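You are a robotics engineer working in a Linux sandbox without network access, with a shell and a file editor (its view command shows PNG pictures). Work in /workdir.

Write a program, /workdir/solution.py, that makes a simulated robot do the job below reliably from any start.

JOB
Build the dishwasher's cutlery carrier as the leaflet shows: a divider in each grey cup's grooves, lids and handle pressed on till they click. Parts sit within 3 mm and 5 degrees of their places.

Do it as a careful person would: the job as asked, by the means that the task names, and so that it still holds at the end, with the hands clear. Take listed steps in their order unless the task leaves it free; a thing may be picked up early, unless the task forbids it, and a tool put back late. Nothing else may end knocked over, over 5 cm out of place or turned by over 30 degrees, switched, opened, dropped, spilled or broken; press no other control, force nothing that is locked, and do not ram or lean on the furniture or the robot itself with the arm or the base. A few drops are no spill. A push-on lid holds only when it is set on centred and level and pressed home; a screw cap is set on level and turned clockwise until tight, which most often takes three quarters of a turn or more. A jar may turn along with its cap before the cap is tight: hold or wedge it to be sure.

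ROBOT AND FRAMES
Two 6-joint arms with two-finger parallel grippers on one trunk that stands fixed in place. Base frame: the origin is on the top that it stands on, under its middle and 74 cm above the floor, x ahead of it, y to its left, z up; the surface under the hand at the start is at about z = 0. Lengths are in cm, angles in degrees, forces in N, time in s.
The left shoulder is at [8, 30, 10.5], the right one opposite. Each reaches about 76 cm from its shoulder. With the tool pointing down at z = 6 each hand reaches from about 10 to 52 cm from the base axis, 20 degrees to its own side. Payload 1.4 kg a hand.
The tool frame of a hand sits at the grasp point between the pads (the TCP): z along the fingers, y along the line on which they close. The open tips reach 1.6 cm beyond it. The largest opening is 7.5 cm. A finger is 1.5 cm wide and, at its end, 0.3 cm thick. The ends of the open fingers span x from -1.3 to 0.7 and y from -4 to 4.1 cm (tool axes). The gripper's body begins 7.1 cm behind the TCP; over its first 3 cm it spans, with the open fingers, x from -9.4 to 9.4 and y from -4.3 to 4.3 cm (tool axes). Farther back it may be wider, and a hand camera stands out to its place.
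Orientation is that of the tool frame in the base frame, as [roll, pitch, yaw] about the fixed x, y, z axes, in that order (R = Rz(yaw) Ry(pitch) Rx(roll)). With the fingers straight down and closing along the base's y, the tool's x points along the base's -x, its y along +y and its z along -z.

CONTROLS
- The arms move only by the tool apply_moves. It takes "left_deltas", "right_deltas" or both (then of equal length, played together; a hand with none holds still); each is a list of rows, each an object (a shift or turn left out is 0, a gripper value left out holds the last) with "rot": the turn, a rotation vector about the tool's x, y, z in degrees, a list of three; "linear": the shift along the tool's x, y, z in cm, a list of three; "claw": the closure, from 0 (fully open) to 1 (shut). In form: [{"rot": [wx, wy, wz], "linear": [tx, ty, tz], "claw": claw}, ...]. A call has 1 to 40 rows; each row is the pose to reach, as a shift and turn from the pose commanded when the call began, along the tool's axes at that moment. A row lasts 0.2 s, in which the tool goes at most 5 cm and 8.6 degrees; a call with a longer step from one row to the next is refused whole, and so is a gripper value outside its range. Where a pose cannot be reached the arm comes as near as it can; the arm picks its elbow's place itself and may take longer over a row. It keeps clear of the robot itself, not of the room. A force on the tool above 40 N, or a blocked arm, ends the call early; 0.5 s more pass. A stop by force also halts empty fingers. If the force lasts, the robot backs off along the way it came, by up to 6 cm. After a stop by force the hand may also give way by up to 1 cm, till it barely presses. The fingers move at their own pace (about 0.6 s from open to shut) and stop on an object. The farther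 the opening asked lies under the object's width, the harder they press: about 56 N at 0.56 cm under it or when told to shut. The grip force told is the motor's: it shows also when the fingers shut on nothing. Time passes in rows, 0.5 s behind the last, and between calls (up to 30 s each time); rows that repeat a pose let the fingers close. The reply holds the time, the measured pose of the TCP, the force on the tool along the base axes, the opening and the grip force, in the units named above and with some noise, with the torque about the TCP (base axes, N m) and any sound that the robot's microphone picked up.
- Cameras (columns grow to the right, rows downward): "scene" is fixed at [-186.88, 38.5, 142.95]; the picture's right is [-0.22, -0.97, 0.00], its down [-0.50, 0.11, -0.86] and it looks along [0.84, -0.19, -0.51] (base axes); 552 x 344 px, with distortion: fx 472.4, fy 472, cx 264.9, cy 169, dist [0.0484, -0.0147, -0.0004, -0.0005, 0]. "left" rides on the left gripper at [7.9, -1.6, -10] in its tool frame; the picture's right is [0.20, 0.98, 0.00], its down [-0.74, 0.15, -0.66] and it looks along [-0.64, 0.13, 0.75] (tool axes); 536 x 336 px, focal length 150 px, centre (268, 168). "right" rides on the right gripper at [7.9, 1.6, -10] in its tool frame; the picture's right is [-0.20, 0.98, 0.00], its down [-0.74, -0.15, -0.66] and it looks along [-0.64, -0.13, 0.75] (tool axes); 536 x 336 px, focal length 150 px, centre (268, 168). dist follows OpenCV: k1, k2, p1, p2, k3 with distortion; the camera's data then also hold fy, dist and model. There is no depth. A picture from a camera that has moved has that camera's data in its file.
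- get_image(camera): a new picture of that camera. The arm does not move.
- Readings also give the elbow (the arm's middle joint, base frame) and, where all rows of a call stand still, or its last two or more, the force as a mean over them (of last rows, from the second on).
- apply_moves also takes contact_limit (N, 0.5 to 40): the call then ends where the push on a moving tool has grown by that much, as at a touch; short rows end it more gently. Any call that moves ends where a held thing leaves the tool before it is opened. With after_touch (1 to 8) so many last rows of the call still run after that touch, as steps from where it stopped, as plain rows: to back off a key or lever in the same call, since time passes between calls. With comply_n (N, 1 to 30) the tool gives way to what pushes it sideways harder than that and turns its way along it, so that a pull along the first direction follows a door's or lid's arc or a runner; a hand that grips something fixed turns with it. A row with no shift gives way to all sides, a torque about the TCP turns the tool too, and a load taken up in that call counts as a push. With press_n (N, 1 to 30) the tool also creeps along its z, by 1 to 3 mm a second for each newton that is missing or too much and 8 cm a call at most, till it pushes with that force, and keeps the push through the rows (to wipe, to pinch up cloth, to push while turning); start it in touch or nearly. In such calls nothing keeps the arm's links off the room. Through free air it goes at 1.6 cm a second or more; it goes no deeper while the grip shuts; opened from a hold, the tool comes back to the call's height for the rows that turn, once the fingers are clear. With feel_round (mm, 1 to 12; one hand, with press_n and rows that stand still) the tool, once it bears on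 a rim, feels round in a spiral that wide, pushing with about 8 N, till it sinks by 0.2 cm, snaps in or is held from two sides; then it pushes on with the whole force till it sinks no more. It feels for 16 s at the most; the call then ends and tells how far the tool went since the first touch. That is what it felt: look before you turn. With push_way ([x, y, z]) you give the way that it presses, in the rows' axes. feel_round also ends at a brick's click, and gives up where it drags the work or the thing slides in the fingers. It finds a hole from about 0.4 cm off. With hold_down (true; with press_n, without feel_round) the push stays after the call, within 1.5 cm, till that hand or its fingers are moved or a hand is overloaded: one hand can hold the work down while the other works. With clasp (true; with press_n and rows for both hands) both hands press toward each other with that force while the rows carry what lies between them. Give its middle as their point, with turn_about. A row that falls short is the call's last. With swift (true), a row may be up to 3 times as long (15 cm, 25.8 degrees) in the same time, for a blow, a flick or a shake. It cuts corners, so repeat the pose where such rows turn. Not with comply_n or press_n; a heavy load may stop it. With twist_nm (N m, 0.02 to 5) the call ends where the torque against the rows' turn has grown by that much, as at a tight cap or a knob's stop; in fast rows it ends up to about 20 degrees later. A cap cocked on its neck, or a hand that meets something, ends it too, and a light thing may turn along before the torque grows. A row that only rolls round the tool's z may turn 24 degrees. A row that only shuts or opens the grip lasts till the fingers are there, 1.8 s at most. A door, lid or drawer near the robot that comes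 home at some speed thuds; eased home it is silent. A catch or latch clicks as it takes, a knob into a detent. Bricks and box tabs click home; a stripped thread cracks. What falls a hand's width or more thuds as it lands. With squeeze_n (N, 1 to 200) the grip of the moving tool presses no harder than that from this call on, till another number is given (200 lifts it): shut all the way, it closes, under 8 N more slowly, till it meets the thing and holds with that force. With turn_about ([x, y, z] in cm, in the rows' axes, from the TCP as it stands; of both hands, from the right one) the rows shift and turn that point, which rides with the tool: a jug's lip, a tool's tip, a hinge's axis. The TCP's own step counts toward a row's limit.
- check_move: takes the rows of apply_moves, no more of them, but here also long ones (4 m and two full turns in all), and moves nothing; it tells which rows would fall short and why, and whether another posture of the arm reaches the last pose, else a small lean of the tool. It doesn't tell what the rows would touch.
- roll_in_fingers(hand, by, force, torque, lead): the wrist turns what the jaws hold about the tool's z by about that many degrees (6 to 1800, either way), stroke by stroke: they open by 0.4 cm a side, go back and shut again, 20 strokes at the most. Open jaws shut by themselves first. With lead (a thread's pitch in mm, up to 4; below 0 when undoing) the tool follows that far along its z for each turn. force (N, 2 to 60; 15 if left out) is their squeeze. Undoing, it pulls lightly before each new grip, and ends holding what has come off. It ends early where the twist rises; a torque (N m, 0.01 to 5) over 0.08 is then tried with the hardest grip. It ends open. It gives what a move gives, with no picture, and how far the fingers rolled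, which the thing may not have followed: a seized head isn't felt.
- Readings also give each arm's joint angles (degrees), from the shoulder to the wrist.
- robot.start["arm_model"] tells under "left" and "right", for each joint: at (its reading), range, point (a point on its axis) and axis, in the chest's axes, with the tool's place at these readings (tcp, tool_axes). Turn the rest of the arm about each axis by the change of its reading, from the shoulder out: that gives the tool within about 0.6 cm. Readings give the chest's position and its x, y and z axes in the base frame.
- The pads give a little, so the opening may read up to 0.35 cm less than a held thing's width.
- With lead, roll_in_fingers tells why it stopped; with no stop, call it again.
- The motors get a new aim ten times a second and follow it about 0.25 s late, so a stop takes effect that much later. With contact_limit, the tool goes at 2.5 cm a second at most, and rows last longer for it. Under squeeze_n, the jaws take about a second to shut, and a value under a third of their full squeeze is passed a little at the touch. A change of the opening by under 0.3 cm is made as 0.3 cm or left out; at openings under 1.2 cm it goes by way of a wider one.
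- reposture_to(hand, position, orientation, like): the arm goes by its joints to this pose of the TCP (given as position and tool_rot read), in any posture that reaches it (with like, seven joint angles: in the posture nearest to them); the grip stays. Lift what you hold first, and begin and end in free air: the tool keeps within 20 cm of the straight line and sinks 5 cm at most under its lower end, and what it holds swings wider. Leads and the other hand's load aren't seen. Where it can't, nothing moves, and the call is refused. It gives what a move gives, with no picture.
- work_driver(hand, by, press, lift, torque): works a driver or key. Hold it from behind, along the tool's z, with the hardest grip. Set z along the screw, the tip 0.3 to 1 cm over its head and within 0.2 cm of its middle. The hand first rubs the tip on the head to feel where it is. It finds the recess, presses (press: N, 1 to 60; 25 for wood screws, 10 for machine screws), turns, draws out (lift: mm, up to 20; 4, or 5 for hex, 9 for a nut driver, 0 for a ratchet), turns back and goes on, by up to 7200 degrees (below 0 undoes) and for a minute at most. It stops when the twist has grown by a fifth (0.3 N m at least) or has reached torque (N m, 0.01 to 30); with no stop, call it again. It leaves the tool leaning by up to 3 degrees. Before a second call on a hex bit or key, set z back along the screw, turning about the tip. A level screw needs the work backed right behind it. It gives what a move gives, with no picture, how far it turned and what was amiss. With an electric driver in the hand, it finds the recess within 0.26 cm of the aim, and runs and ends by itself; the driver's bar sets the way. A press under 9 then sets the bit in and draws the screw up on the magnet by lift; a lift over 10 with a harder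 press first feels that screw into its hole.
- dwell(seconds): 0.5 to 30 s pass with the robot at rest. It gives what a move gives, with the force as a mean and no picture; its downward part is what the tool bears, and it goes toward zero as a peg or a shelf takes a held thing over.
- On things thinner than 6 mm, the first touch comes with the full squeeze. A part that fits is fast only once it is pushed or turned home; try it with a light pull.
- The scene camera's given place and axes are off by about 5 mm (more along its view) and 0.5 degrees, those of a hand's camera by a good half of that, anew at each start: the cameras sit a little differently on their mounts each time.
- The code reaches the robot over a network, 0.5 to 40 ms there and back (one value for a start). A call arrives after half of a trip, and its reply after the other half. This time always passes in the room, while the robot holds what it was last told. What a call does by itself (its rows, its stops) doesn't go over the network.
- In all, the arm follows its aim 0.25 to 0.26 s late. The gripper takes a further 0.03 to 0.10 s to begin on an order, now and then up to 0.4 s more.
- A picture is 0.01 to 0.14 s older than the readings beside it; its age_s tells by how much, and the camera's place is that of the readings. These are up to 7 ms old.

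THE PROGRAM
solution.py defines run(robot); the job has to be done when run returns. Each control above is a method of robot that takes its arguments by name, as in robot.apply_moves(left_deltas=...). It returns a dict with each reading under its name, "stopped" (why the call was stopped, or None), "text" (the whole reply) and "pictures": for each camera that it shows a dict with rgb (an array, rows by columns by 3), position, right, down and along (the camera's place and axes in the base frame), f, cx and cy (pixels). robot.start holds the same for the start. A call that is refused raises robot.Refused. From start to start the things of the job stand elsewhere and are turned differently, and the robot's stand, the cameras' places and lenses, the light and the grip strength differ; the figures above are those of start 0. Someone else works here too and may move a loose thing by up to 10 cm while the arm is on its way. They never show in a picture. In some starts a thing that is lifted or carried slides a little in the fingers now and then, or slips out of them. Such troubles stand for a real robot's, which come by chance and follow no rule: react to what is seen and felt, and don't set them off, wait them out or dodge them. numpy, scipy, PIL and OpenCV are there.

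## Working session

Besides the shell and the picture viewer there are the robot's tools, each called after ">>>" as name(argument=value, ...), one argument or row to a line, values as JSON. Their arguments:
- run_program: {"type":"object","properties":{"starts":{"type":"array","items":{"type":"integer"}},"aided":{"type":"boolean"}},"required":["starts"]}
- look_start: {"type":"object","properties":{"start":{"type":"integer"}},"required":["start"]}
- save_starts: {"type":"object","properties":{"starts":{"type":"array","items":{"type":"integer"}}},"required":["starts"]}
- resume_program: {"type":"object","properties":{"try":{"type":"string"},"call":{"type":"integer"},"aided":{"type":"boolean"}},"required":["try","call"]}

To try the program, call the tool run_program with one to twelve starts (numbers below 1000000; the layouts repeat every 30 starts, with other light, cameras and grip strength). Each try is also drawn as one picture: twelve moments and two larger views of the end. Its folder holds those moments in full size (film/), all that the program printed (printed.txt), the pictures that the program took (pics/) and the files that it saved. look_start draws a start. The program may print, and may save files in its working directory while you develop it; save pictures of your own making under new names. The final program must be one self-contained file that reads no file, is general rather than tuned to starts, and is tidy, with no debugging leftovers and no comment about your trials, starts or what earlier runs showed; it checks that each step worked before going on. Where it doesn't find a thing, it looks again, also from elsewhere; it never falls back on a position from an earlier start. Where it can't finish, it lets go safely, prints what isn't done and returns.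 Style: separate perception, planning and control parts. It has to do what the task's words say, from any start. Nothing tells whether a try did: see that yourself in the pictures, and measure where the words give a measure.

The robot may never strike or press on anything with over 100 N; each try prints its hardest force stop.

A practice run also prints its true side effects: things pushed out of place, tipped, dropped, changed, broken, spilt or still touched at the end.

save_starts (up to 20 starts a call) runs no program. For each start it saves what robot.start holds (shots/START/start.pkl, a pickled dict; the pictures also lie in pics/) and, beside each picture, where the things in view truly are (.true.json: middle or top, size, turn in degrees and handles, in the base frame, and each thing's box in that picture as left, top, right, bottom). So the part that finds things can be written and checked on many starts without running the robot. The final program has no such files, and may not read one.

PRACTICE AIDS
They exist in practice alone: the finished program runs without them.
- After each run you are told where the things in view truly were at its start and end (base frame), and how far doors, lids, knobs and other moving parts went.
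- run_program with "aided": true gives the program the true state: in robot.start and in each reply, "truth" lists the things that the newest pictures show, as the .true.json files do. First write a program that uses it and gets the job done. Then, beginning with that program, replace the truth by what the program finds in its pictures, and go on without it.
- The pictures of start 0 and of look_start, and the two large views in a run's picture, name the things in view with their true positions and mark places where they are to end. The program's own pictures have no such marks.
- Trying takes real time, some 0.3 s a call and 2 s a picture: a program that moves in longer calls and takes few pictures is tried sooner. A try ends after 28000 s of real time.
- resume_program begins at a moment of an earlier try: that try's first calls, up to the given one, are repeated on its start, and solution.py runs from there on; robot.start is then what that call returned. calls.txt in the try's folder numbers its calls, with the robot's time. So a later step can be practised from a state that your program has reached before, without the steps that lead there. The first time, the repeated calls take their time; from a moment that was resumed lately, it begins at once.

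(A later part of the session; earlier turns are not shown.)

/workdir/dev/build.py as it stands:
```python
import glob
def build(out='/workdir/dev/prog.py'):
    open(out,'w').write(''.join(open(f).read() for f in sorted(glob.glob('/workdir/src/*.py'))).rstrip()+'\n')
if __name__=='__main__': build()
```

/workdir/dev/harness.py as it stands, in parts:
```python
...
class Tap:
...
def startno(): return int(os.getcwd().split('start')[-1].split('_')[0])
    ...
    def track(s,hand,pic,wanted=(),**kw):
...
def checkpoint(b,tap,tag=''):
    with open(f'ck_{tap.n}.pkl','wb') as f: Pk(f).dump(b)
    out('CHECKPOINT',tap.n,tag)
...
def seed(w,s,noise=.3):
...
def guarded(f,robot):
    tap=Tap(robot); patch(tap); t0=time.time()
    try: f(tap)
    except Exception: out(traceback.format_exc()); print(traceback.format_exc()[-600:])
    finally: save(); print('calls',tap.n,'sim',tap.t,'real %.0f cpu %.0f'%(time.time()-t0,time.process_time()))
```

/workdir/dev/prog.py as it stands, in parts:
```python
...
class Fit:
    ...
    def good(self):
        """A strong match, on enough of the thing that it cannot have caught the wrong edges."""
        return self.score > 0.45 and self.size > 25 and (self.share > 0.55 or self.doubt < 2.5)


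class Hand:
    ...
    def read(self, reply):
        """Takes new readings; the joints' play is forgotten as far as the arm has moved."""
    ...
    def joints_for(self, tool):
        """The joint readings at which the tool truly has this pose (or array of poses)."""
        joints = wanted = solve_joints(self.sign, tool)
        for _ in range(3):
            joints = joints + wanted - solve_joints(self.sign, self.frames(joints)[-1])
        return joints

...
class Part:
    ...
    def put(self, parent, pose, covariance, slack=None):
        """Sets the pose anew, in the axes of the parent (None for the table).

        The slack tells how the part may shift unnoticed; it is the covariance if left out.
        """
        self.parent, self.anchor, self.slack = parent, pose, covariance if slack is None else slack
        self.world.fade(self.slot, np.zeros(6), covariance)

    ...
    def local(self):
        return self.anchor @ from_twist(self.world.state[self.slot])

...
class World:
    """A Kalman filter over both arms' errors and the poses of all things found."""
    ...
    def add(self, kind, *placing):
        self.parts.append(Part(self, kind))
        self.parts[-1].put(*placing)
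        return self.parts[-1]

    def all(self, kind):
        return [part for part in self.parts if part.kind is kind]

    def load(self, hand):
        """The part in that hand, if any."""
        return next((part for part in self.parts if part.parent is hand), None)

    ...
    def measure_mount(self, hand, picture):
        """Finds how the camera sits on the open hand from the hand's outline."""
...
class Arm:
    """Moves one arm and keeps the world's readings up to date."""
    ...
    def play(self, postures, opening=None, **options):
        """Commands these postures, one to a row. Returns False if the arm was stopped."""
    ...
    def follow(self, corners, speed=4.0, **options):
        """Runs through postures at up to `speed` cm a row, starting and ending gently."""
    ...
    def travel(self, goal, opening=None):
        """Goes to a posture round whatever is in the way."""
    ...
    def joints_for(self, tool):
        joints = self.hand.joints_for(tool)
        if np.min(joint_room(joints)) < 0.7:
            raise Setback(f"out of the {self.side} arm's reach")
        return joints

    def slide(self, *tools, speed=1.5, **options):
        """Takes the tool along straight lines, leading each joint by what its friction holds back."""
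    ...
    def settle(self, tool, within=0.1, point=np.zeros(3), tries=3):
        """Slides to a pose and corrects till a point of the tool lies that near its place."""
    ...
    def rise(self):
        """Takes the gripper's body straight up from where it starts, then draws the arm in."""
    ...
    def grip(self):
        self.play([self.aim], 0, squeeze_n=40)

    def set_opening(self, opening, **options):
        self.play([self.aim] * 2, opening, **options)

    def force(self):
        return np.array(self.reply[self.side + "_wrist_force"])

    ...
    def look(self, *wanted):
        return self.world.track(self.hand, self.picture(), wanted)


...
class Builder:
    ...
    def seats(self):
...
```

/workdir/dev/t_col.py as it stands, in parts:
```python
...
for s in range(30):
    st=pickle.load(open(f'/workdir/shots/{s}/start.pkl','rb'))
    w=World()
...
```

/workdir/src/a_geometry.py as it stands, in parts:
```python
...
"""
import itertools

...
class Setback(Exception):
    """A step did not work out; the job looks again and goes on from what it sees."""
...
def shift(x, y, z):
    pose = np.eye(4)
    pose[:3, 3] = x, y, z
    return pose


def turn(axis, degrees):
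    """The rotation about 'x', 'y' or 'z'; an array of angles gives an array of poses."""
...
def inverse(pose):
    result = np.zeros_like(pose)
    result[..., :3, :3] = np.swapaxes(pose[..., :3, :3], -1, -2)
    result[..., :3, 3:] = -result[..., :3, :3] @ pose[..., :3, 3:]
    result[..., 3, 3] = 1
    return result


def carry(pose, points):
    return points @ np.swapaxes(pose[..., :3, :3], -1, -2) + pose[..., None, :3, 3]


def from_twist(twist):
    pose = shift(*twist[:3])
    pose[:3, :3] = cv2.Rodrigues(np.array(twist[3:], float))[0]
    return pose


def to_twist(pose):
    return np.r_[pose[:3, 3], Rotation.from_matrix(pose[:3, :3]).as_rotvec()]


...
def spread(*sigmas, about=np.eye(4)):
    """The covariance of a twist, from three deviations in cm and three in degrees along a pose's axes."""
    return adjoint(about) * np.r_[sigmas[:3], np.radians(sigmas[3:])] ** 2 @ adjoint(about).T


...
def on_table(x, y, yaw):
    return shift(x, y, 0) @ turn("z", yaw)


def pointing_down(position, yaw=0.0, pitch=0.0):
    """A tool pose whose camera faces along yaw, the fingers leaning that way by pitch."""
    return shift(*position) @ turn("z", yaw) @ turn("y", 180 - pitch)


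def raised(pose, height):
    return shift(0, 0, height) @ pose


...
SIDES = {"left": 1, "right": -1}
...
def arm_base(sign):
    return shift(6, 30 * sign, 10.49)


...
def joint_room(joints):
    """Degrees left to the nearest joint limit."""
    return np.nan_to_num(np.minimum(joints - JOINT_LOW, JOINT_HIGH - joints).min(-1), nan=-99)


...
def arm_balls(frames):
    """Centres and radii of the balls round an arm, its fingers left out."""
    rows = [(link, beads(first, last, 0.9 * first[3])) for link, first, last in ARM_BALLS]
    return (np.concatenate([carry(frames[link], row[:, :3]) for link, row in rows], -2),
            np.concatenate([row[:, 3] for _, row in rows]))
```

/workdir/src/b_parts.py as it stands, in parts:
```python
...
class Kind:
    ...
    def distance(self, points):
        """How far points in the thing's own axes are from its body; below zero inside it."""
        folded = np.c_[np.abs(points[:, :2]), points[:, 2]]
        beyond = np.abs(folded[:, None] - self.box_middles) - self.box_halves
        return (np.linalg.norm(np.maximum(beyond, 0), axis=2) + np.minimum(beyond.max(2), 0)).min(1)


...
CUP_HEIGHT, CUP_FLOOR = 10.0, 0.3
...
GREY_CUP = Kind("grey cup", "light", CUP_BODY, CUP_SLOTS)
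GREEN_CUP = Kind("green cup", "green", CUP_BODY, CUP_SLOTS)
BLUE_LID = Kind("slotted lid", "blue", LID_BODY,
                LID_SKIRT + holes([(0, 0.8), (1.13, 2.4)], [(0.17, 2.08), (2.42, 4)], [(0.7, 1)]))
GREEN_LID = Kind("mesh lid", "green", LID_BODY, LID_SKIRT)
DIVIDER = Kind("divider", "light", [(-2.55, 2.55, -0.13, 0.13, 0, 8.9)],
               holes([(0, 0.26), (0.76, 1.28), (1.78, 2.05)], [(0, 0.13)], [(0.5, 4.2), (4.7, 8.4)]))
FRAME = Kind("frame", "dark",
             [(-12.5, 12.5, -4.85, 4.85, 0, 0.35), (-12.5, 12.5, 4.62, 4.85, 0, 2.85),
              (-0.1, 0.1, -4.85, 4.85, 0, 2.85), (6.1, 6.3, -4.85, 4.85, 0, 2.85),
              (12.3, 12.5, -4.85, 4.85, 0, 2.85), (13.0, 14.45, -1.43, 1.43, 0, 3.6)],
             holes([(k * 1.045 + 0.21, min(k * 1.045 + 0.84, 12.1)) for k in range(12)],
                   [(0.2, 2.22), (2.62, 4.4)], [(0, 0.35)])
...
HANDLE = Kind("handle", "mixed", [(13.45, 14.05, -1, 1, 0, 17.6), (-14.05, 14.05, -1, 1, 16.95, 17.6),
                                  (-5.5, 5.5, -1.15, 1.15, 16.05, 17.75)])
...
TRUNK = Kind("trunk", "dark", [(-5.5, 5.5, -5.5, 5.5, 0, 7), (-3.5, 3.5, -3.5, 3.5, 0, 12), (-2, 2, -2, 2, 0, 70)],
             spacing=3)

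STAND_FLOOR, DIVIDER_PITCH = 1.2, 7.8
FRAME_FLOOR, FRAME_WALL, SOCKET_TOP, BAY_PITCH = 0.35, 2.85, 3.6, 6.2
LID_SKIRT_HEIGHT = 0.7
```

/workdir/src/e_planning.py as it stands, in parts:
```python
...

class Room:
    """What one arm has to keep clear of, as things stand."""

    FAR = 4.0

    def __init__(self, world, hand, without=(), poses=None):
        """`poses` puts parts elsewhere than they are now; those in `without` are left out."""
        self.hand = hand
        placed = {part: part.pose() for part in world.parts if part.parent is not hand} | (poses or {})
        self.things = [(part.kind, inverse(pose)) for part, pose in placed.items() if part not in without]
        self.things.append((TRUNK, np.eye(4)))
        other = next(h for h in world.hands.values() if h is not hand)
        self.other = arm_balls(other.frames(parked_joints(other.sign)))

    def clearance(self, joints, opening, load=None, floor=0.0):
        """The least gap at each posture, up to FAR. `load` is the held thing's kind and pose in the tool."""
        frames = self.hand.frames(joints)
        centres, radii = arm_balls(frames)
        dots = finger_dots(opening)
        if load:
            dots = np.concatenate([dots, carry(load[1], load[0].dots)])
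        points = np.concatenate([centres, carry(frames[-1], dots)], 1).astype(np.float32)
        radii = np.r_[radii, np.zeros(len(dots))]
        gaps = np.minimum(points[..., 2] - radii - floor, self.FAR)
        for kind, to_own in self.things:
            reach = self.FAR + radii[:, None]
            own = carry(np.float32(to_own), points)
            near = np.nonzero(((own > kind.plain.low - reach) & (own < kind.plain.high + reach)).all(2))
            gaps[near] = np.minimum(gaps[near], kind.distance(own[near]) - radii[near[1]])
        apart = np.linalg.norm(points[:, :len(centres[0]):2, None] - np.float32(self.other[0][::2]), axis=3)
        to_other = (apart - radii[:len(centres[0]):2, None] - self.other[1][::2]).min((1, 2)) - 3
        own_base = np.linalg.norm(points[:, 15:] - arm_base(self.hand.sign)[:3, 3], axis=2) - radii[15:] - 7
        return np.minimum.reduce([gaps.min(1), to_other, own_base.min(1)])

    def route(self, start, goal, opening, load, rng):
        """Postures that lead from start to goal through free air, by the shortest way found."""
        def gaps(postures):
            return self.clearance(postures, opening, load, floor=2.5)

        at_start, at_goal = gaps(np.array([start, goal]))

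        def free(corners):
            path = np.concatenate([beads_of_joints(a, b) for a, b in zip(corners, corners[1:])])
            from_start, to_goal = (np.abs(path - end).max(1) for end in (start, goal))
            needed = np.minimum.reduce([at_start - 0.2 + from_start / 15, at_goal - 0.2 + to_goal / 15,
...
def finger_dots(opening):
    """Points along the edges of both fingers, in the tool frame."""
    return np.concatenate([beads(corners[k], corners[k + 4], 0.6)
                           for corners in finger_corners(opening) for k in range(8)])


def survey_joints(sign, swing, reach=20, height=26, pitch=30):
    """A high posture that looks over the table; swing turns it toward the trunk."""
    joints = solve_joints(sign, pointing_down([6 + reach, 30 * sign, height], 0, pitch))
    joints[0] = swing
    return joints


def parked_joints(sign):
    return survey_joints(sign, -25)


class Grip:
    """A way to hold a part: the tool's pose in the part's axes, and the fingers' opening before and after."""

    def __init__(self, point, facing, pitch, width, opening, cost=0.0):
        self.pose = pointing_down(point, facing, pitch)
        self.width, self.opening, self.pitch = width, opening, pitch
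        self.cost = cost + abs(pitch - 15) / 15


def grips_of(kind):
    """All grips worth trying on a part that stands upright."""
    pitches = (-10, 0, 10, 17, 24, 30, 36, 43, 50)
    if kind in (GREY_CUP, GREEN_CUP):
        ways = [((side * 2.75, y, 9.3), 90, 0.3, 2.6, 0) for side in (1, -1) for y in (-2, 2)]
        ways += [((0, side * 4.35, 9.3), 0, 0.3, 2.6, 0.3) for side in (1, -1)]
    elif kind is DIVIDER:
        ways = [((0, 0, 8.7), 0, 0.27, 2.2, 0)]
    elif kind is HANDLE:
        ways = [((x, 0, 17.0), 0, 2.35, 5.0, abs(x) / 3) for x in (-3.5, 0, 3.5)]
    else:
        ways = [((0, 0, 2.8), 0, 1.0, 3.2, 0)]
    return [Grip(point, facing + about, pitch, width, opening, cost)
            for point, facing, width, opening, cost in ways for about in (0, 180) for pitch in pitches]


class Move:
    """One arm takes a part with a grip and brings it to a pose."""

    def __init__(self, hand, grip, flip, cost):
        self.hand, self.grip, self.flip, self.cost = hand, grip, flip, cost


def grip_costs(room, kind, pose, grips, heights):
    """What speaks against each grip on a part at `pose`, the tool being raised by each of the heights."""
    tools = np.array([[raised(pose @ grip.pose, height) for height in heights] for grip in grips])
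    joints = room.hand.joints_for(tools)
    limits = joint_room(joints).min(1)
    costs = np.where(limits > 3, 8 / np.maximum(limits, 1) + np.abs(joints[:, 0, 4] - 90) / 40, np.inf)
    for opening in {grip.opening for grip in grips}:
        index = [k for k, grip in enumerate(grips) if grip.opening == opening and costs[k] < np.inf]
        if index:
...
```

```bash
cd /workdir; python3 - <<'E'
p='/workdir/src/e_planning.py'; s=open(p).read()
a=s.index("class Room:"); b=s.index("    def route(")
s=s[:a]+'''class Room:
    """What one arm has to keep clear of, as things stand."""

    FAR = 4.0

    def __init__(self, world, hand, without=()):
        self.hand = hand
        self.things = [(part.kind, np.float32(inverse(part.pose()))) for part in world.parts
                       if part.parent is not hand and part not in without] + [(TRUNK, np.eye(4))]
        other = next(h for h in world.hands.values() if h is not hand)
        self.other = [np.float32(row[::2]) for row in arm_balls(other.frames(parked_joints(other.sign)))]

    def gaps(self, points, radii=0.0):
        """How far the balls of each row stay from all things, up to FAR."""
        points, radii = np.float32(points), np.broadcast_to(np.float32(radii), points.shape[1])
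        gaps, reach = np.full(points.shape[:2], self.FAR), self.FAR + radii[:, None]
        for kind, to_own in self.things:
            own = carry(to_own, points)
            near = np.nonzero(((own > kind.plain.low - reach) & (own < kind.plain.high + reach)).all(2))
            gaps[near] = np.minimum(gaps[near], kind.distance(own[near]) - radii[near[1]])
        return gaps.min(1)

    def clearance(self, joints, opening, load=None, floor=0.0):
        """The least gap at each posture. `load` is the held thing's kind and its pose in the tool."""
        frames = self.hand.frames(joints)
        centres, radii = arm_balls(frames)
        dots = finger_dots(opening)
        if load:
            dots = np.concatenate([dots, carry(load[1], load[0].dots)])
        dots = carry(frames[-1], dots)
        to_other = np.linalg.norm(np.float32(centres[:, ::2, None]) - self.other[0], axis=3) - self.other[1]
        to_base = np.linalg.norm(centres[:, 13:] - arm_base(self.hand.sign)[:3, 3], axis=2) - radii[13:]
        return np.minimum.reduce([self.gaps(centres, radii), self.gaps(dots),
                                  (centres[..., 2] - radii).min(1) - 3, dots[..., 2].min(1) - floor,
                                  (to_other.min(2) - radii[::2]).min(1) - 3, to_base.min(1) - 7])

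'''+s[b:]
a=s.index("class Grip:")
s=s[:a]+'''class Grip:
    """A way to hold a part: the tool's pose in the part's axes, the width held and the opening to let go."""

    BACK = shift(0, 0, -4)

    def __init__(self, point, facing, pitch, width, opening, cost):
        self.pose = pointing_down(point, facing, pitch)
        self.width, self.opening, self.pitch = width, opening, pitch
        self.cost = cost + abs(pitch - 15) / 20


@functools.cache
def grips_of(kind):
    """All grips on a part that leave the fingers clear of the rest of it."""
    if kind in CUPS:
        ways = [((side * 2.75, y, 9.3), 90, 0.3, 2.6, 0) for side in (1, -1) for y in (-2, 2)]
        ways += [((0, side * 4.35, 9.3), 0, 0.3, 2.6, 0.3) for side in (1, -1)]
    elif kind in LIDS:
        ways = [((0, 0, 2.8), 0, 1.0, 3.2, 0), ((0, 0, 2.8), 90, 3.0, 5.2, 0.8)]
    elif kind is DIVIDER:
        ways = [((0, 0, 8.7), 0, 0.27, 2.2, 0)]
    else:
        ways = [((x, 0, 17.0), 0, 2.35, 5.0, abs(x) / 3) for x in (-3.5, 0, 3.5)]
    grips = [Grip(point, facing + about, pitch, *rest) for point, facing, *rest in ways
             for about in (0, 180) for pitch in (-20, -10, 0, 10, 17, 24, 30, 36, 43, 50)]
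    return [grip for grip in grips if kind.distance(carry(grip.pose, finger_dots(grip.opening))).min() > 0.1]


class Place:
    """Where a part is taken or left, and the poses above it by which it goes and comes."""

    def __init__(self, pose, above):
        self.pose, self.above, self.entry = pose, list(above), None


class Entry:
    """How a part goes into its seat: leaning, it dips in with one corner, is drawn to the walls and set upright."""

    def __init__(self, seat, corner, flip):
        self.seat, self.corner, self.flip = seat, np.array(corner), turn("z", flip)
        self.half, self.leans, self.dip, self.back, self.over = self.figures(seat.kind)
        self.tip = shift(*self.corner * self.half, 0)

    @staticmethod
    def figures(kind):
        """Half the entering size, the leans, the dip, and the corner's offsets before and after it is drawn."""
        if kind in CUPS:
            return (2.9, 4.5), (8, 5), 0.5, (-0.25, -0.35), (0.3, 0.25)
        if kind in LIDS:
            return (2.55, 4.15), (7, 4.5), 0.4, (-0.35, -0.35), (0.25, 0.25)
        if kind is DIVIDER:
            return (2.55, 0), (8, 0), 0.45, (-0.35, 0), (0.25, 0)
        return (13.75, 0), (1.5, 0), 0.6, (0, 0), (0, 0)

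    def pose(self, height, toward=(0, 0), leaning=(0, 0)):
        """The part's pose with its leading corner that high over its final place."""
        about_y, about_x = self.corner * self.leans * leaning
        at_tip = shift(*self.corner * toward, height) @ turn("y", about_y) @ turn("x", -about_x)
        return self.seat.pose() @ self.tip @ at_tip @ inverse(self.tip) @ self.flip

    def waiting(self):
        return self.pose(self.seat.depth + 1.5, (0.7 * (self.seat.kind in CUPS), 0), (1, 1))

    def poised(self):
        return self.pose(self.seat.depth + 0.35, self.back, (1, 1))

    def dipping(self):
        low, drawn = self.seat.depth - self.dip, (self.back[0], self.over[1])
        return [self.pose(low, self.back, (1, 1)), self.pose(low, drawn, (1, 1)), self.pose(low, drawn, (1, 0)),
                self.pose(low, (self.over[0], 0), (1, 0)), self.pose(low, (self.over[0], 0)), self.pose(low - 0.3)]

    def place(self):
        place = Place(self.pose(0), [self.waiting(), self.poised(), self.pose(self.seat.depth)])
        place.entry = self
        return place


class Seat:
    """A place in the carrier: what goes there, into which part, how deep, and with how much play."""

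    def __init__(self, kind, holder, local, depth, play):
        self.kind, self.holder, self.local, self.depth, self.play = kind, holder, local, depth, play
        self.part = None

    def pose(self):
        return self.holder.pose() @ self.local

    def places(self):
        both = Entry.figures(self.kind)[1][1] > 0
        return [Entry(self, (x, y), flip).place() for x in (1, -1) for y in (1, -1)[:1 + both] for flip in (0, 180)]


class Step:
    """One hand takes a part with a grip and leaves it at a place."""

    def __init__(self, part, hand, grip, place, cost):
        self.part, self.hand, self.grip, self.place, self.cost = part, hand, grip, place, cost


class Mover:
    """Finds the best way to bring one part somewhere, setting it down in between if need be."""

    RELAY_COST = 2.0

    def __init__(self, world, part):
        self.world, self.part = world, part
        self.options = [(hand, grip) for hand in world.hands.values() for grip in grips_of(part.kind)]
        self.grip_costs = np.array([grip.cost for _, grip in self.options])
        self.rooms = {hand: Room(world, hand, [part]) for hand in world.hands.values()}

    def postures(self, place):
        """The joints for every hand and grip: at the place, drawn back from it and above it."""
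        grips = np.array([grip.pose for grip in grips_of(self.part.kind)])[:, None]
        tools = np.concatenate([place.pose @ grips, place.pose @ grips @ Grip.BACK, place.above @ grips], 1)
        return np.concatenate([hand.joints_for(tools) for hand in self.rooms])

    def reach_costs(self, place):
        joints = self.postures(place)
        room = joint_room(joints).min(1)
        return np.where(room > 3, 8 / np.maximum(room, 1) + np.abs(joints[:, 0, 4] - 90) / 40, np.inf)

    def costs(self, place, wanted=True):
        """What speaks against each of the wanted hands and grips at a place."""
        costs, joints = np.where(wanted, self.reach_costs(place), np.inf), self.postures(place)
        if next(iter(self.rooms.values())).gaps(carry(np.array(place.above[:2]), self.part.kind.dots)).min() < 0.05:
            return costs + np.inf
        for key, group in itertools.groupby(np.nonzero(costs < np.inf)[0],
                                            lambda k: (self.options[k][0], self.options[k][1].opening)):
            index = list(group)
            gaps = self.rooms[key[0]].clearance(joints[index].reshape(-1, 6), key[1]).reshape(len(index), -1).min(1)
            costs[index] += np.where(gaps > 0.2, 0.4 / np.maximum(gaps, 0.1), np.inf)
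        return costs

    @functools.cached_property
    def taking(self):
        pose = self.part.pose()
        return self.costs(Place(pose, [raised(pose, 3)])) + self.grip_costs

    def direct(self, goals):
        costs = np.array([self.taking + self.costs(goal, self.taking < np.inf) for goal in goals])
        goal, option = np.unravel_index(np.argmin(costs), costs.shape)
        return Step(self.part, *self.options[option], goals[goal], costs[goal, option])

    def spots(self, count=7):
        """Free places on the table in front of the robot, the roomiest first."""
        grid = np.array(list(itertools.product(range(16, 42, 2), range(-24, 19, 2), [1.0])))
        room = next(iter(self.rooms.values()))
        ring = carry(turn("z", np.arange(0, 360, 20)), np.array([[3.0, 0, 0], [5.5, 0, 0]])).reshape(-1, 3)
        merits = room.gaps(grid[:, None] + ring)
        merits = np.where(merits > 0.6, merits - np.abs(grid[:, 0] - 28) / 15, -np.inf)
        spots = []
        while len(spots) < count and merits.max() > -np.inf:
            spot = grid[np.argmax(merits)]
            merits[np.linalg.norm(grid - spot, axis=1) < 6] = -np.inf
            spots += [Place(pose, [raised(pose, 3)]) for yaw in range(0, 360, 30) for pose in [on_table(*spot[:2], yaw)]]
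        return spots

    def relayed(self, goals):
        """The first step of the best way over a spot on the table."""
        leaving = np.min([self.costs(goal) for goal in goals], 0) + self.grip_costs
        spots = self.spots(7 * 12)
        wanted = np.minimum(self.taking, leaving) < np.inf
        table = np.array([self.reach_costs(spot) for spot in spots])
        checked = set()
        while len(spots):
            totals = (table + self.taking).min(1) + (table + leaving).min(1) + self.RELAY_COST
            best = np.argmin(totals)
            if best in checked or totals[best] == np.inf:
                return Step(self.part, *self.options[np.argmin(table[best] + self.taking)], spots[best], totals[best])
            table[best] = self.costs(spots[best], wanted)
            checked.add(best)
        return Step(self.part, None, None, None, np.inf)


def choose_step(world, parts, seat):
    """The best next step toward getting one of the parts into the seat."""
    movers, goals = [Mover(world, part) for part in parts], seat.places()
    steps = [mover.direct(goals) for mover in movers]
    if min(step.cost for step in steps) > 6:
        steps += [mover.relayed(goals) for mover in movers]
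    return min(steps, key=lambda step: step.cost)


'''
open(p,'w').write(s)
p='/workdir/src/a_geometry.py'; s=open(p).read()
s=s.replace("import itertools","import functools\nimport itertools"); open(p,'w').write(s)
p='/workdir/src/b_parts.py'; s=open(p).read()
s=s.replace("STAND_FLOOR, DIVIDER_PITCH","CUPS, LIDS = (GREY_CUP, GREEN_CUP), (BLUE_LID, GREEN_LID)\nSTAND_FLOOR, DIVIDER_PITCH"); open(p,'w').write(s)
E
cat > src/g_job.py <<'E'
# ======================================================================================
# The job
# ======================================================================================

LOOSE = spread(0.3, 0.3, 0.02, 0.05, 0.05, 3)


class Builder:
    def __init__(self, robot):
        self.world = World()
        self.arms = {side: Arm(robot, self.world, side) for side in SIDES}
        self.seats = []

    def note(self, *words):
        pass

    def survey(self):
        for arm in self.arms.values():
            arm.rise()
        for arm in self.arms.values():
            swings = [-45, 0, 45, 85] if arm.hand.sign > 0 else [-70, -30, 10, 50, 85]
            for count, swing in enumerate(swings):
                arm.follow([arm.aim, survey_joints(arm.hand.sign, swing)])
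                picture = arm.picture()
                if count < 2:
                    self.world.measure_mount(arm.hand, picture)
                self.explore(arm, picture)
            arm.follow([arm.aim, parked_joints(arm.hand.sign)])

    def explore(self, arm, picture):
        self.world.track(arm.hand, picture)

    def use(self, hand):
        """The arm of that hand, the other one having made way."""
        for arm in self.arms.values():
            parked = parked_joints(arm.hand.sign)
            if arm.hand is not hand and np.abs(arm.hand.joints - parked).max() > 5:
                arm.travel(parked)
        return self.arms[hand.side]

    def pinch(self, arm, part, grip):
        arm.travel(arm.joints_for(part.pose() @ grip.pose @ Grip.BACK), grip.opening)
        if not arm.look(part)[part].good():
            raise Setback(f"the {part.kind.name} is not where it was")
        arm.slide(part.pose() @ grip.pose @ shift(0, 0, -2.6))
        arm.look(part)
        arm.settle(part.pose() @ grip.pose, 0.2)
        arm.grip()
        self.note("width", arm.hand.opening)
        if not grip.width - 0.4 < arm.hand.opening < grip.width + 0.3:
            raise Setback(f"missed the {part.kind.name}")

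    def take(self, arm, part, grip):
        hand = arm.hand
        self.pinch(arm, part, grip)
        off = to_twist(inverse(hand.pose()) @ part.pose() @ grip.pose) * [1, 0, 1, 0, 1, 0]
        part.put(hand, from_twist(off) @ inverse(grip.pose), spread(0.15, 0.04, 0.15, 0.5, 1.5, 0.5, about=grip.pose),
                 spread(0.2, 0.01, 0.4, 0.1, 4, 0.1, about=grip.pose))
        arm.slide(raised(hand.pose(), 3))
        arm.look(part)

    def let_go(self, arm, part, grip):
        arm.set_opening(grip.opening)
        arm.slide(arm.hand.pose() @ Grip.BACK)
        arm.look(part)

    def set_down(self, arm, part, pose):
        arm.travel(arm.joints_for(raised(pose, 3) @ inverse(part.local())))
        arm.look(part)
        arm.slide(raised(pose, -0.1) @ inverse(part.local()), speed=1.0)
        part.put(None, pose, LOOSE)

    def insert(self, arm, part, entry):
        hand, seat = arm.hand, entry.seat

        def tool(pose):
            return pose @ inverse(part.local())

        def left():
            return (inverse(seat.pose()) @ part.pose())[:3, 3]

        tip = (part.local() @ entry.flip @ entry.tip)[:3, 3]
        arm.travel(arm.joints_for(tool(entry.waiting())))
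        arm.look(part, seat.holder)
        arm.settle(tool(entry.poised()), 0.25, tip, 2)
        arm.look(part, seat.holder)
        arm.settle(tool(entry.poised()), 0.15, tip)
        arm.slide(*map(tool, entry.dipping()), speed=0.4)
        arm.look(part, seat.holder)
        self.note("entered?", left())
        if seat.depth > 5:
            arm.slide(tool(entry.pose(seat.depth - 2.2)), speed=0.4)
            arm.look(part, seat.holder)
            self.note("groove?", left())
        if seat.depth > 1:
            arm.slide(tool(entry.pose(-0.3)), speed=1.0, contact_limit=12)
            arm.look(part, seat.holder)
            self.note("left to go", left())
        if part.kind in (BLUE_LID, GREEN_LID, HANDLE):
            for k in range(1, 7):
                arm.slide(tool(entry.pose(-0.4 * k)), speed=0.4)
                self.note("press", left(), arm.force(), arm.aim - hand.joints)
                if "click" in arm.reply["text"] or arm.force()[2] > 28:
                    break
            arm.slide(tool(entry.pose(0)))
            arm.look(part, seat.holder)
        part.put(seat.holder, seat.local, seat.play, 0 * LOOSE)
        seat.part = part

    def spare(self, kind):
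        return [part for part in self.world.all(kind) if all(seat.part is not part for seat in self.seats)]

    def fill(self, seat):
        step = choose_step(self.world, self.spare(seat.kind), seat)
        if step.cost == np.inf:
            raise Setback(f"no way to seat a {seat.kind.name}")
        self.note(step.part.kind.name, step.hand.side, "pitch", step.grip.pitch, "cost", step.cost,
                  step.place.entry.corner if step.place.entry else step.place.pose[:2, 3])
        arm = self.use(step.hand)
        self.take(arm, step.part, step.grip)
        if step.place.entry:
            self.insert(arm, step.part, step.place.entry)
        else:
            self.set_down(arm, step.part, step.place.pose)
        self.let_go(arm, step.part, step.grip)

    def next_seat(self):
        """The first empty seat in the leaflet's order."""
        frame, = self.world.all(FRAME)
        if not self.seats:
            way = np.sign(frame.pose()[1, 0])
            self.seats = [Seat(kind, frame, shift(way * BAY_PITCH * bay, 0, FRAME_FLOOR), FRAME_WALL - FRAME_FLOOR,
                               spread(0.06, 0.07, 0.02, 0.1, 0.1, 0.6))
                          for kind, bay in ((GREY_CUP, 1.5), (GREY_CUP, 0.5), (GREY_CUP, -0.5), (GREEN_CUP, -1.5))]
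        cups = [seat.part for seat in self.seats[:4]]
        if len(self.seats) == 4 and all(cups):
            snug = spread(0.03, 0.03, 0.02, 0.2, 0.2, 0.4)
            self.seats += [Seat(DIVIDER, cup, shift(0, 0, CUP_FLOOR), CUP_HEIGHT - CUP_FLOOR, snug) for cup in cups[:3]]
            self.seats += [Seat(kind, cup, shift(0, 0, CUP_HEIGHT - LID_SKIRT_HEIGHT), LID_SKIRT_HEIGHT, snug)
                           for cup, kind in zip(cups, [BLUE_LID] * 3 + [GREEN_LID])]
            self.seats += [Seat(HANDLE, frame, shift(0, 0, FRAME_FLOOR), SOCKET_TOP - FRAME_FLOOR,
                                spread(0.08, 0.08, 0.03, 1.5, 0.1, 0.3))]
        return next((seat for seat in self.seats if seat.part is None), None)

E
cat > dev/t_plan.py <<'E'
from harness import *
for s in eval(sys.argv[1]):
    class R: start=pickle.load(open(f'/workdir/shots/{s}/start.pkl','rb'))
    b=Builder(R); seed(b.world,s,0); txt=''; t0=time.time(); n=0
    while (seat:=b.next_seat()):
        ps=b.spare(seat.kind)
        if not ps: txt+=' none'; seat.part=b.world.add(seat.kind,seat.holder,seat.local,seat.play); continue
        m=choose_step(b.world,ps,seat); p=m.part; n+=1
        if m.cost<np.inf and not m.place.entry and n<3:
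            txt+=f' ({m.hand.side[0]}>{m.place.pose[0,3]:.0f},{m.place.pose[1,3]:.0f})'; p.put(None,m.place.pose,LOOSE); continue
        txt+=' %s'%(f'{m.hand.side[0]}{m.grip.pitch:+d}/{m.cost:.1f}' if m.cost<np.inf else '--------').ljust(9)
        p.put(seat.holder,seat.local,seat.play); seat.part=p; n=0
    print('%2d'%s,txt,'%.0fs'%(time.time()-t0),flush=True)
E
sed -i 's/self.spots(7 \* 12)/self.spots(7 * 12)/' src/e_planning.py; python3 dev/build.py; cd dev; (python3 t_plan.py 'range(15)' > /tmp/a.txt & python3 t_plan.py 'range(15,30)' >/tmp/b.txt; wait); cat /tmp/a.txt /tmp/b.txt
```

```text
 0  l+17/1.6  r+17/1.8  r+36/3.5  l+36/3.0  r+24/2.0  r+17/2.1  r+17/2.6  r+17/1.9  r+17/2.0  r+17/2.4  l+30/2.6  r+30/3.0  4s
 1  l+17/1.1  l+17/1.7  l+17/3.1  l+30/2.5  --------  r+36/5.7  r+24/3.0  r+17/2.9  r+17/2.9  r+17/3.4  l+30/4.0  r+30/4.5  5s
 2  l+17/1.9  l+30/2.5  l+30/5.1  r+36/5.6  r+24/2.0  r+17/2.2  r+17/3.0  r+17/2.1  r+17/2.2  r+17/2.4  r+17/2.9  r+30/3.3  4s
 3  r+17/1.6  r+17/2.6  l+36/3.9  (l>16,10) r+17/2.4  r+17/2.1  r+17/2.4  r+36/4.6  r+17/1.9  r+17/2.2  r+17/4.1  l+36/2.9  r+30/3.8  5s
 4  l+17/1.8  l+17/2.3  r+30/2.7  l+30/2.1  r+24/2.1  r+24/2.3  r+17/2.7  l+17/1.6  l+17/1.8  r+17/2.1  l+17/2.0  r+30/3.2  4s
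 5  l+17/1.5  r+17/1.8  l+24/2.7  r+36/3.9  r+24/1.9  r+17/2.0  r+17/2.4  r+17/1.8  r+17/2.1  r+17/2.3  l+30/2.9  r+30/2.7  4s
 6  l+17/1.5  r+17/1.8  l+30/3.2  r+24/4.1  r+17/2.1  r+17/2.3  r+17/3.7  r+17/2.1  r+17/2.2  r+17/2.6  l+30/2.9  r+30/3.5  4s
 7  r+17/1.6  r+17/2.7  (l>20,4) r+10/1.8  r+10/2.5  r+17/2.7  r+36/5.2  --------  r+17/2.1  r+17/2.7  r+10/3.7  (l>28,8) r+17/3.1  (r>22,4) l+43/2.4  8s
 8  r+17/1.6  r+17/2.2  r+10/2.5  (r>22,2) r+10/1.7  r+17/2.7  r+36/5.7  --------  r+17/2.2  r+17/2.8  r+17/3.2  r+17/3.3  (r>22,8) l+43/3.5  7s
 9  r+17/1.6  l+24/2.8  r+30/3.1  (l>28,8) r+17/2.2  r+17/2.5  r+17/3.2  (r>16,10) l+36/3.2  r+17/2.0  r+17/2.3  r+17/3.8  (r>22,10) l+36/2.7  r+30/4.4  7s
10  r+10/1.9  r+10/2.8  (r>22,2) r+17/1.2  r+17/1.7  (r>22,0) l+43/3.4  --------  --------  r+17/3.0  r+17/3.0  (r>22,-6) r+17/3.0  r+17/3.2  --------  11s
11  l+17/1.6  l+17/2.2  l+43/4.4  r+24/3.6  r+24/2.3  r+17/2.4  r+24/2.7  r+17/1.9  r+17/2.0  r+17/2.2  r+17/2.5  r+30/2.7  4s
12  r+17/1.4  r+17/1.6  r+17/1.8  r+17/1.4  (r>22,-2) l+43/3.7  --------  --------  r+17/2.9  r+10/4.1  (r>22,-2) r+17/2.7  r+17/2.6  --------  9s
13  l+17/1.7  l+24/1.9  l+17/3.5  l+30/2.2  r+24/2.2  r+24/2.3  r+24/2.6  l+17/1.6  r+17/2.0  r+17/2.5  l+24/1.7  r+30/2.9  4s
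14  l+17/1.3  l+17/2.5  r+24/3.5  l+36/4.4  r+24/1.8  r+17/1.8  r+17/2.1  r+17/1.9  r+17/2.0  r+17/2.2  r+17/2.6  r+30/2.6  4s
15  r+17/1.6  r+17/2.3  l+36/3.6  r+30/2.6  r+24/2.2  r+24/2.5  r+36/5.0  r+17/1.9  r+17/2.3  r+17/3.4  r+17/3.3  r+36/4.2  4s
16  l+17/1.5  r+24/2.6  r+30/2.7  l+36/4.3  r+17/1.9  r+17/2.1  r+10/4.5  l+17/1.6  l+17/1.8  r+17/2.2  l+24/2.0  r+30/2.9  4s
17  l+17/1.5  r+24/2.2  r+36/3.7  (l>22,10) r+17/1.4  r+17/2.4  r+24/3.3  (r>16,10) l+36/3.1  l+17/1.8  l+30/2.4  r+17/3.1  l+36/3.0  r+36/4.9  6s
18  l+17/1.4  l+17/1.8  r+17/2.2  l+24/3.0  r+30/2.7  r+24/2.7  r+17/3.0  l+17/2.1  r+17/2.2  r+17/2.4  l+24/2.5  r+30/3.0  4s
19  r+17/1.8  r+30/3.1  (l>16,-4) r+17/1.5  r+17/1.5  r+17/2.4  r+36/5.0  --------  r+17/2.2  r+17/2.7  r+17/3.0  r+17/3.2  (r>22,8) l+50/4.1  6s
20  r+17/1.5  l+17/2.5  r+50/4.6  l+36/3.0  r+24/1.7  r+17/1.8  r+10/3.8  r+17/1.8  r+10/4.4  (l>28,18) l+17/1.7  r+17/2.6  r+30/2.4  5s
21  r+17/1.6  r+17/2.4  (l>30,0) r+17/1.1  r+24/2.5  r+24/4.3  (r>22,2) l+36/2.5  --------  l+24/2.2  r+17/3.2  r+10/3.4  r+17/3.0  (r>22,8) l+43/3.4  7s
22  r+17/1.5  r+17/1.6  r+17/4.4  r+17/1.3  r+36/5.7  --------  --------  r+17/2.7  r+17/3.1  r+10/3.5  r+17/4.1  --------  6s
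23  l+17/1.5  l+17/2.1  r+30/3.1  l+30/3.4  r+24/2.4  r+24/2.5  r+17/3.7  l+17/1.7  l+17/2.2  r+17/2.4  l+24/2.3  r+30/3.2  4s
24  r+17/1.2  r+17/1.3  r+17/2.9  r+17/2.1  (r>22,0) l+43/3.3  --------  --------  r+17/3.0  (r>22,-6) r+17/2.8  (r>22,-6) r+17/2.8  r+17/3.0  --------  14s
25  r+17/1.7  r+17/2.0  (l>22,4) r+17/1.3  r+30/2.6  r+17/2.8  r+24/4.9  --------  r+17/2.3  r+17/2.6  r+10/3.6  r+17/3.1  (r>22,10) l+43/3.6  6s
26  r+17/1.5  r+17/1.5  (r>22,2) r+17/1.2  r+17/1.5  (r>22,2) l+36/2.5  --------  --------  r+17/3.0  r+17/3.2  r+10/4.2  r+17/2.8  (r>22,2) l+50/4.8  8s
27  r+17/1.3  r+30/3.0  (l>18,4) r+17/1.4  r+17/2.2  r+17/2.5  (r>22,6) l+30/2.3  --------  r+17/2.2  r+17/2.7  (r>22,6) l+36/2.4  r+10/4.3  (r>22,10) l+43/3.4  9s
28  r+17/1.6  r+17/2.5  r+36/3.5  r+17/1.5  r+24/2.8  (r>22,6) l+30/2.4  --------  r+17/2.4  r+17/2.8  (r>22,6) l+36/2.4  (l>28,10) r+17/2.8  (r>22,6) l+43/2.5  10s
29  l+17/1.4  r+17/1.4  (l>20,6) r+17/1.1  r+24/2.3  r+24/2.8  (r>22,6) l+30/2.2  --------  r+17/1.9  r+17/2.5  l+36/2.8  r+17/3.0  (r>28,4) l+36/3.0  8s
```

```bash
cd /workdir; sed -i 's/    if min(step.cost for step in steps) > 6:/    if min(step.cost for step in steps) > 5 and seat.kind in CUPS + LIDS:/' src/e_planning.py; python3 dev/build.py
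cat > solution.py <<'E'
import sys; sys.path.insert(0,'/workdir/dev')
from harness import *
CFG['calls']=1
def main(tap):
    b=Builder(tap); seed(b.world,startno())
    b.survey()
    while (seat:=b.next_seat()):
        checkpoint(b,tap,seat.kind.name)
        b.fill(seat)
def run(robot): guarded(main,robot)
E
```

```text
(no output)
```

>>> run_program(
  starts=[0,4,14,18],
  aided=true,
)

```text
start 0: the program ran to its end; ended at 354 s after 245 calls; force stops 0; side effects: none; picture: runs/009_start0/film.png
truly, at the start (base frame, cm): carrier frame middle [20.3, -8.7, 1.8], turned -86.0 degrees; cutlery cup middle [7.6, 9.5, 5.0], turned -107.0 degrees; divider middle [26.8, -32.7, 5.7], turned 1.0 degrees; cutlery cup middle [35.9, 23.6, 5.0], turned 95.0 degrees; divider middle [34.6, -32.6, 5.7], turned 1.0 degrees; cutlery cup middle [17.6, 25.2, 5.0], turned 44.0 degrees; divider middle [42.4, -32.5, 5.7], turned 1.0 degrees; small-parts cup middle [38.3, 12.2, 5.0], turned 118.0 degrees; slotted lid middle [32.6, -23.2, 1.3], turned -93.0 degrees; slotted lid middle [38.0, -6.2, 1.3], turned -104.0 degrees; slotted lid middle [34.7, -15.1, 1.3], turned -92.0 degrees; mesh lid middle [35.9, 2.7, 1.3], turned -87.0 degrees; carrier handle middle [30.7, -42.8, 10.1], turned -4.0 degrees; divider stand middle [34.6, -32.6, 1.5], turned 1.0 degrees; hot handle middle [33.9, 34.0, 1.3], turned -70.0 degrees; dome nut middle [41.4, 39.0, 1.1], turned -90.0 degrees
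truly, at the end (base frame, cm): carrier frame middle [20.9, -3.3, 1.8], turned -95.0 degrees; cutlery cup middle [21.1, -0.2, 5.4], turned -95.0 degrees; divider middle [27.7, -13.4, 0.2], turned -2.0 degrees; cutlery cup middle [21.7, 6.0, 5.4], turned 85.0 degrees; divider middle [34.7, -32.9, 5.7], turned 1.0 degrees; cutlery cup middle [20.6, -6.3, 5.4], turned 85.0 degrees; divider middle [18.6, 4.6, 10.6], turned 161.0 degrees; small-parts cup middle [10.5, -11.0, 6.0], turned 60.0 degrees; slotted lid middle [37.8, -22.4, 1.3], turned -91.0 degrees; slotted lid middle [19.5, 1.0, 11.8], turned -86.0 degrees; slotted lid middle [19.6, -5.0, 11.7], turned -86.0 degrees; mesh lid middle [35.9, 2.7, 1.3], turned -87.0 degrees; carrier handle middle [30.7, -42.8, 10.1], turned -4.0 degrees; divider stand middle [34.6, -32.8, 1.5], turned 1.0 degrees; handle stand middle [30.7, -42.8, 1.7], turned -4.0 degrees; bell cover middle [24.9, 35.0, 1.4], turned -90.0 degrees
ceback (most recent call last):
  File "/workdir/dev/harness.py", line 83, in guarded
    try: f(tap)
         ~^^^^^
  File "solution.py", line 9, in main
    b.fill(seat)
    ~~~~~~^^^^^^
  File "/workdir/dev/prog.py", line 1240, in fill
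    self.take(arm, step.part, step.grip)
    ~~~~~~~~~^^^^^^^^^^^^^^^^^^^^^^^^^^^
  File "/workdir/dev/prog.py", line 1175, in take
    self.pinch(arm, part, grip)
    ~~~~~~~~~~^^^^^^^^^^^^^^^^^
  File "/workdir/dev/prog.py", line 1164, in pinch
    raise Setback(f"the {part.kind.name} is not where it was")
prog.Setback: the slotted lid is not where it was

calls 245 sim 353.7 real 696 cpu 21

start 4: the program ran to its end; ended at 478 s after 319 calls; force stops 0; side effects: none; picture: runs/009_start4/film.png
truly, at the start (base frame, cm): carrier frame middle [17.1, -2.6, 1.8], turned 113.0 degrees; cutlery cup middle [15.6, 19.9, 5.0], turned 24.0 degrees; divider middle [26.0, -23.3, 5.7], turned 14.0 degrees; cutlery cup middle [40.4, 33.5, 5.0], turned -98.0 degrees; divider middle [33.5, -21.4, 5.7], turned 13.0 degrees; cutlery cup middle [27.8, 28.5, 5.0], turned -135.0 degrees; divider middle [41.1, -19.3, 5.7], turned 13.0 degrees; small-parts cup middle [42.7, 22.7, 5.0], turned -177.0 degrees; slotted lid middle [33.3, -10.8, 1.3], turned -74.0 degrees; slotted lid middle [41.3, 4.2, 1.3], turned -98.0 degrees; slotted lid middle [41.3, -3.6, 1.3], turned -110.0 degrees; mesh lid middle [38.0, 12.3, 1.3], turned -78.0 degrees; carrier handle middle [37.6, -32.2, 10.2], turned 23.0 degrees; divider stand middle [33.6, -21.3, 1.5], turned 13.0 degrees; handle stand middle [37.3, -31.6, 1.7], turned 23.0 degrees; hot handle middle [38.9, 44.0, 1.3], turned -70.0 degrees
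truly, at the end (base frame, cm): carrier frame middle [16.8, -2.4, 1.8], turned 112.0 degrees; cutlery cup middle [17.9, -5.3, 5.4], turned -68.0 degrees; divider middle [17.9, -5.3, 5.2], turned 112.0 degrees; cutlery cup middle [15.6, 0.5, 5.4], turned 112.0 degrees; divider middle [13.2, 6.3, 5.2], turned 112.0 degrees; cutlery cup middle [13.2, 6.2, 5.4], turned 112.0 degrees; small-parts cup middle [20.4, -11.1, 5.4], turned 112.0 degrees; slotted lid middle [13.2, 6.3, 11.2], turned -68.0 degrees; slotted lid middle [15.6, 0.5, 11.2], turned -68.0 degrees; slotted lid middle [17.9, -5.3, 11.2], turned -68.0 degrees; mesh lid middle [20.7, -10.9, 11.4], turned -67.0 degrees; carrier handle middle [16.8, -2.5, 9.4], turned 112.0 degrees; bonnet nut middle [22.4, 45.0, 0.8], turned -90.0 degrees; bell cover middle [29.9, 45.0, 1.4], turned -90.0 degrees; hot handle middle [38.9, 44.0, 1.3], turned -70.0 degrees; bonnet nut middle [22.4, 53.5, 0.8], turned -90.0 degrees
calls 319 sim 477.8 real 986 cpu 22

start 14: the program ran to its end; ended at 412 s after 291 calls; force stops 0; side effects: cb handle is still touched; picture: runs/009_start14/film.png
truly, at the start (base frame, cm): carrier frame middle [22.9, -12.8, 1.8], turned 62.0 degrees; cutlery cup middle [27.7, 15.8, 5.0], turned 173.0 degrees; divider middle [28.5, -34.7, 5.7], turned 2.0 degrees; cutlery cup middle [40.7, 22.4, 5.0], turned -87.0 degrees; divider middle [36.3, -34.4, 5.7], turned 2.0 degrees; cutlery cup middle [15.4, 20.5, 5.0], turned -166.0 degrees; divider middle [44.1, -34.1, 5.7], turned 2.0 degrees; small-parts cup middle [42.4, 12.6, 5.0], turned 110.0 degrees; slotted lid middle [41.6, -24.4, 1.3], turned -82.0 degrees; slotted lid middle [43.2, -6.2, 1.3], turned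 -86.0 degrees; slotted lid middle [42.5, -15.6, 1.3], turned -85.0 degrees; mesh lid middle [41.1, 1.6, 1.3], turned -89.0 degrees; carrier handle middle [33.3, -45.1, 10.1], turned 3.0 degrees; bell cover middle [29.9, 35.0, 1.4], turned -90.0 degrees; divider stand middle [36.3, -34.4, 1.5], turned 2.0 degrees; hot handle middle [38.9, 34.0, 1.3], turned -70.0 degrees
truly, at the end (base frame, cm): carrier frame middle [22.9, -12.7, 1.8], turned 62.0 degrees; cutlery cup middle [24.4, -10.0, 5.4], turned 62.0 degrees; divider middle [21.4, -15.5, 5.2], turned 62.0 degrees; cutlery cup middle [27.3, -4.6, 5.4], turned -118.0 degrees; divider middle [24.4, -10.0, 5.2], turned 62.0 degrees; cutlery cup middle [21.5, -15.5, 5.4], turned 62.0 degrees; divider middle [27.3, -4.6, 5.2], turned 61.0 degrees; small-parts cup middle [18.5, -21.0, 5.4], turned 62.0 degrees; slotted lid middle [21.5, -15.5, 11.1], turned -118.0 degrees; slotted lid middle [24.4, -10.0, 11.2], turned -118.0 degrees; slotted lid middle [27.3, -4.6, 11.2], turned -118.0 degrees; mesh lid middle [18.5, -21.0, 11.1], turned -118.0 degrees; carrier handle middle [33.1, -45.0, 12.8], turned 3.0 degrees; handle stand middle [33.3, -45.1, 1.7], turned 3.0 degrees; filter housing middle [35.4, -62.0, 6.0], turned -90.0 degrees; divider stand middle [36.2, -34.4, 1.5], turned 3.0 degrees

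    ~~~~~~~~~~~^^^^^^^^^^^^^^^^^^^^^^^^^^^^^^^^^^
  File "/workdir/dev/prog.py", line 1203, in insert
    arm.travel(arm.joints_for(tool(entry.waiting())))
    ~~~~~~~~~~^^^^^^^^^^^^^^^^^^^^^^^^^^^^^^^^^^^^^^^
  File "/workdir/dev/prog.py", line 1058, in travel
    corners = Room(self.world, self.hand).route(self.hand.joints, goal, max(self.hand.opening, opening or 0),
                                                load, self.world.rng)
  File "/workdir/dev/prog.py", line 801, in route
    raise Setback(f"no free way for the {self.hand.side} arm")
prog.Setback: no free way for the right arm

calls 291 sim 411.8 real 859 cpu 24

start 18: the program ran to its end; ended at 224 s after 154 calls; force stops 0; side effects: none; picture: runs/009_start18/film.png
truly, at the start (base frame, cm): carrier frame middle [26.8, 0.7, 1.8], turned -85.0 degrees; cutlery cup middle [13.3, 4.2, 5.0], turned -137.0 degrees; divider middle [24.6, -22.7, 5.7], turned -1.0 degrees; cutlery cup middle [29.7, 34.8, 5.0], turned 169.0 degrees; divider middle [32.4, -22.8, 5.7], turned -1.0 degrees; cutlery cup middle [9.8, 15.9, 5.0], turned 127.0 degrees; divider middle [40.2, -22.9, 5.7], turned -1.0 degrees; small-parts cup middle [37.2, 23.4, 5.0], turned -124.0 degrees; slotted lid middle [40.0, -14.4, 1.3], turned -83.0 degrees; slotted lid middle [42.6, 3.8, 1.3], turned -81.0 degrees; slotted lid middle [40.1, -5.4, 1.3], turned -95.0 degrees; mesh lid middle [42.6, 13.3, 1.3], turned -91.0 degrees; carrier handle middle [27.0, -33.0, 10.1], turned 10.0 degrees; divider stand middle [32.4, -22.8, 1.5], turned -1.0 degrees; handle stand middle [27.1, -33.1, 1.7], turned 10.0 degrees; hot handle middle [38.9, 44.0, 1.3], turned -70.0 degrees
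truly, at the end (base frame, cm): carrier frame middle [28.0, 3.8, 1.8], turned -86.0 degrees; cutlery cup middle [27.3, 13.1, 5.4], turned -86.0 degrees; divider middle [25.7, 5.6, 10.6], turned 152.0 degrees; cutlery cup middle [27.8, 6.8, 5.4], turned 94.0 degrees; divider middle [27.3, 13.1, 5.2], turned 94.0 degrees; cutlery cup middle [28.2, 0.7, 5.4], turned 94.0 degrees; divider middle [40.2, -23.0, 5.7], turned -1.0 degrees; small-parts cup middle [28.7, -5.6, 5.4], turned 95.0 degrees; slotted lid middle [40.0, -14.4, 1.3], turned -83.0 degrees; slotted lid middle [42.6, 3.8, 1.3], turned -81.0 degrees; slotted lid middle [40.1, -5.4, 1.3], turned -95.0 degrees; mesh lid middle [42.6, 13.3, 1.3], turned -91.0 degrees; carrier handle middle [27.0, -33.2, 10.1], turned 10.0 degrees; bonnet nut middle [22.4, 45.0, 0.8], turned -90.0 degrees; bell cover middle [29.9, 45.0, 1.4], turned -90.0 degrees; bonnet nut middle [22.4, 53.5, 0.8], turned -90.0 degrees
Traceback (most recent call last):
  File "/workdir/dev/harness.py", line 83, in guarded
    try: f(tap)
         ~^^^^^
  File "solution.py", line 9, in main
    b.fill(seat)
    ~~~~~~^^^^^^
  File "/workdir/dev/prog.py", line 1236, in fill
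    raise Setback(f"no way to seat a {seat.kind.name}")
prog.Setback: no way to seat a divider

calls 154 sim 224.1 real 404 cpu 16
```

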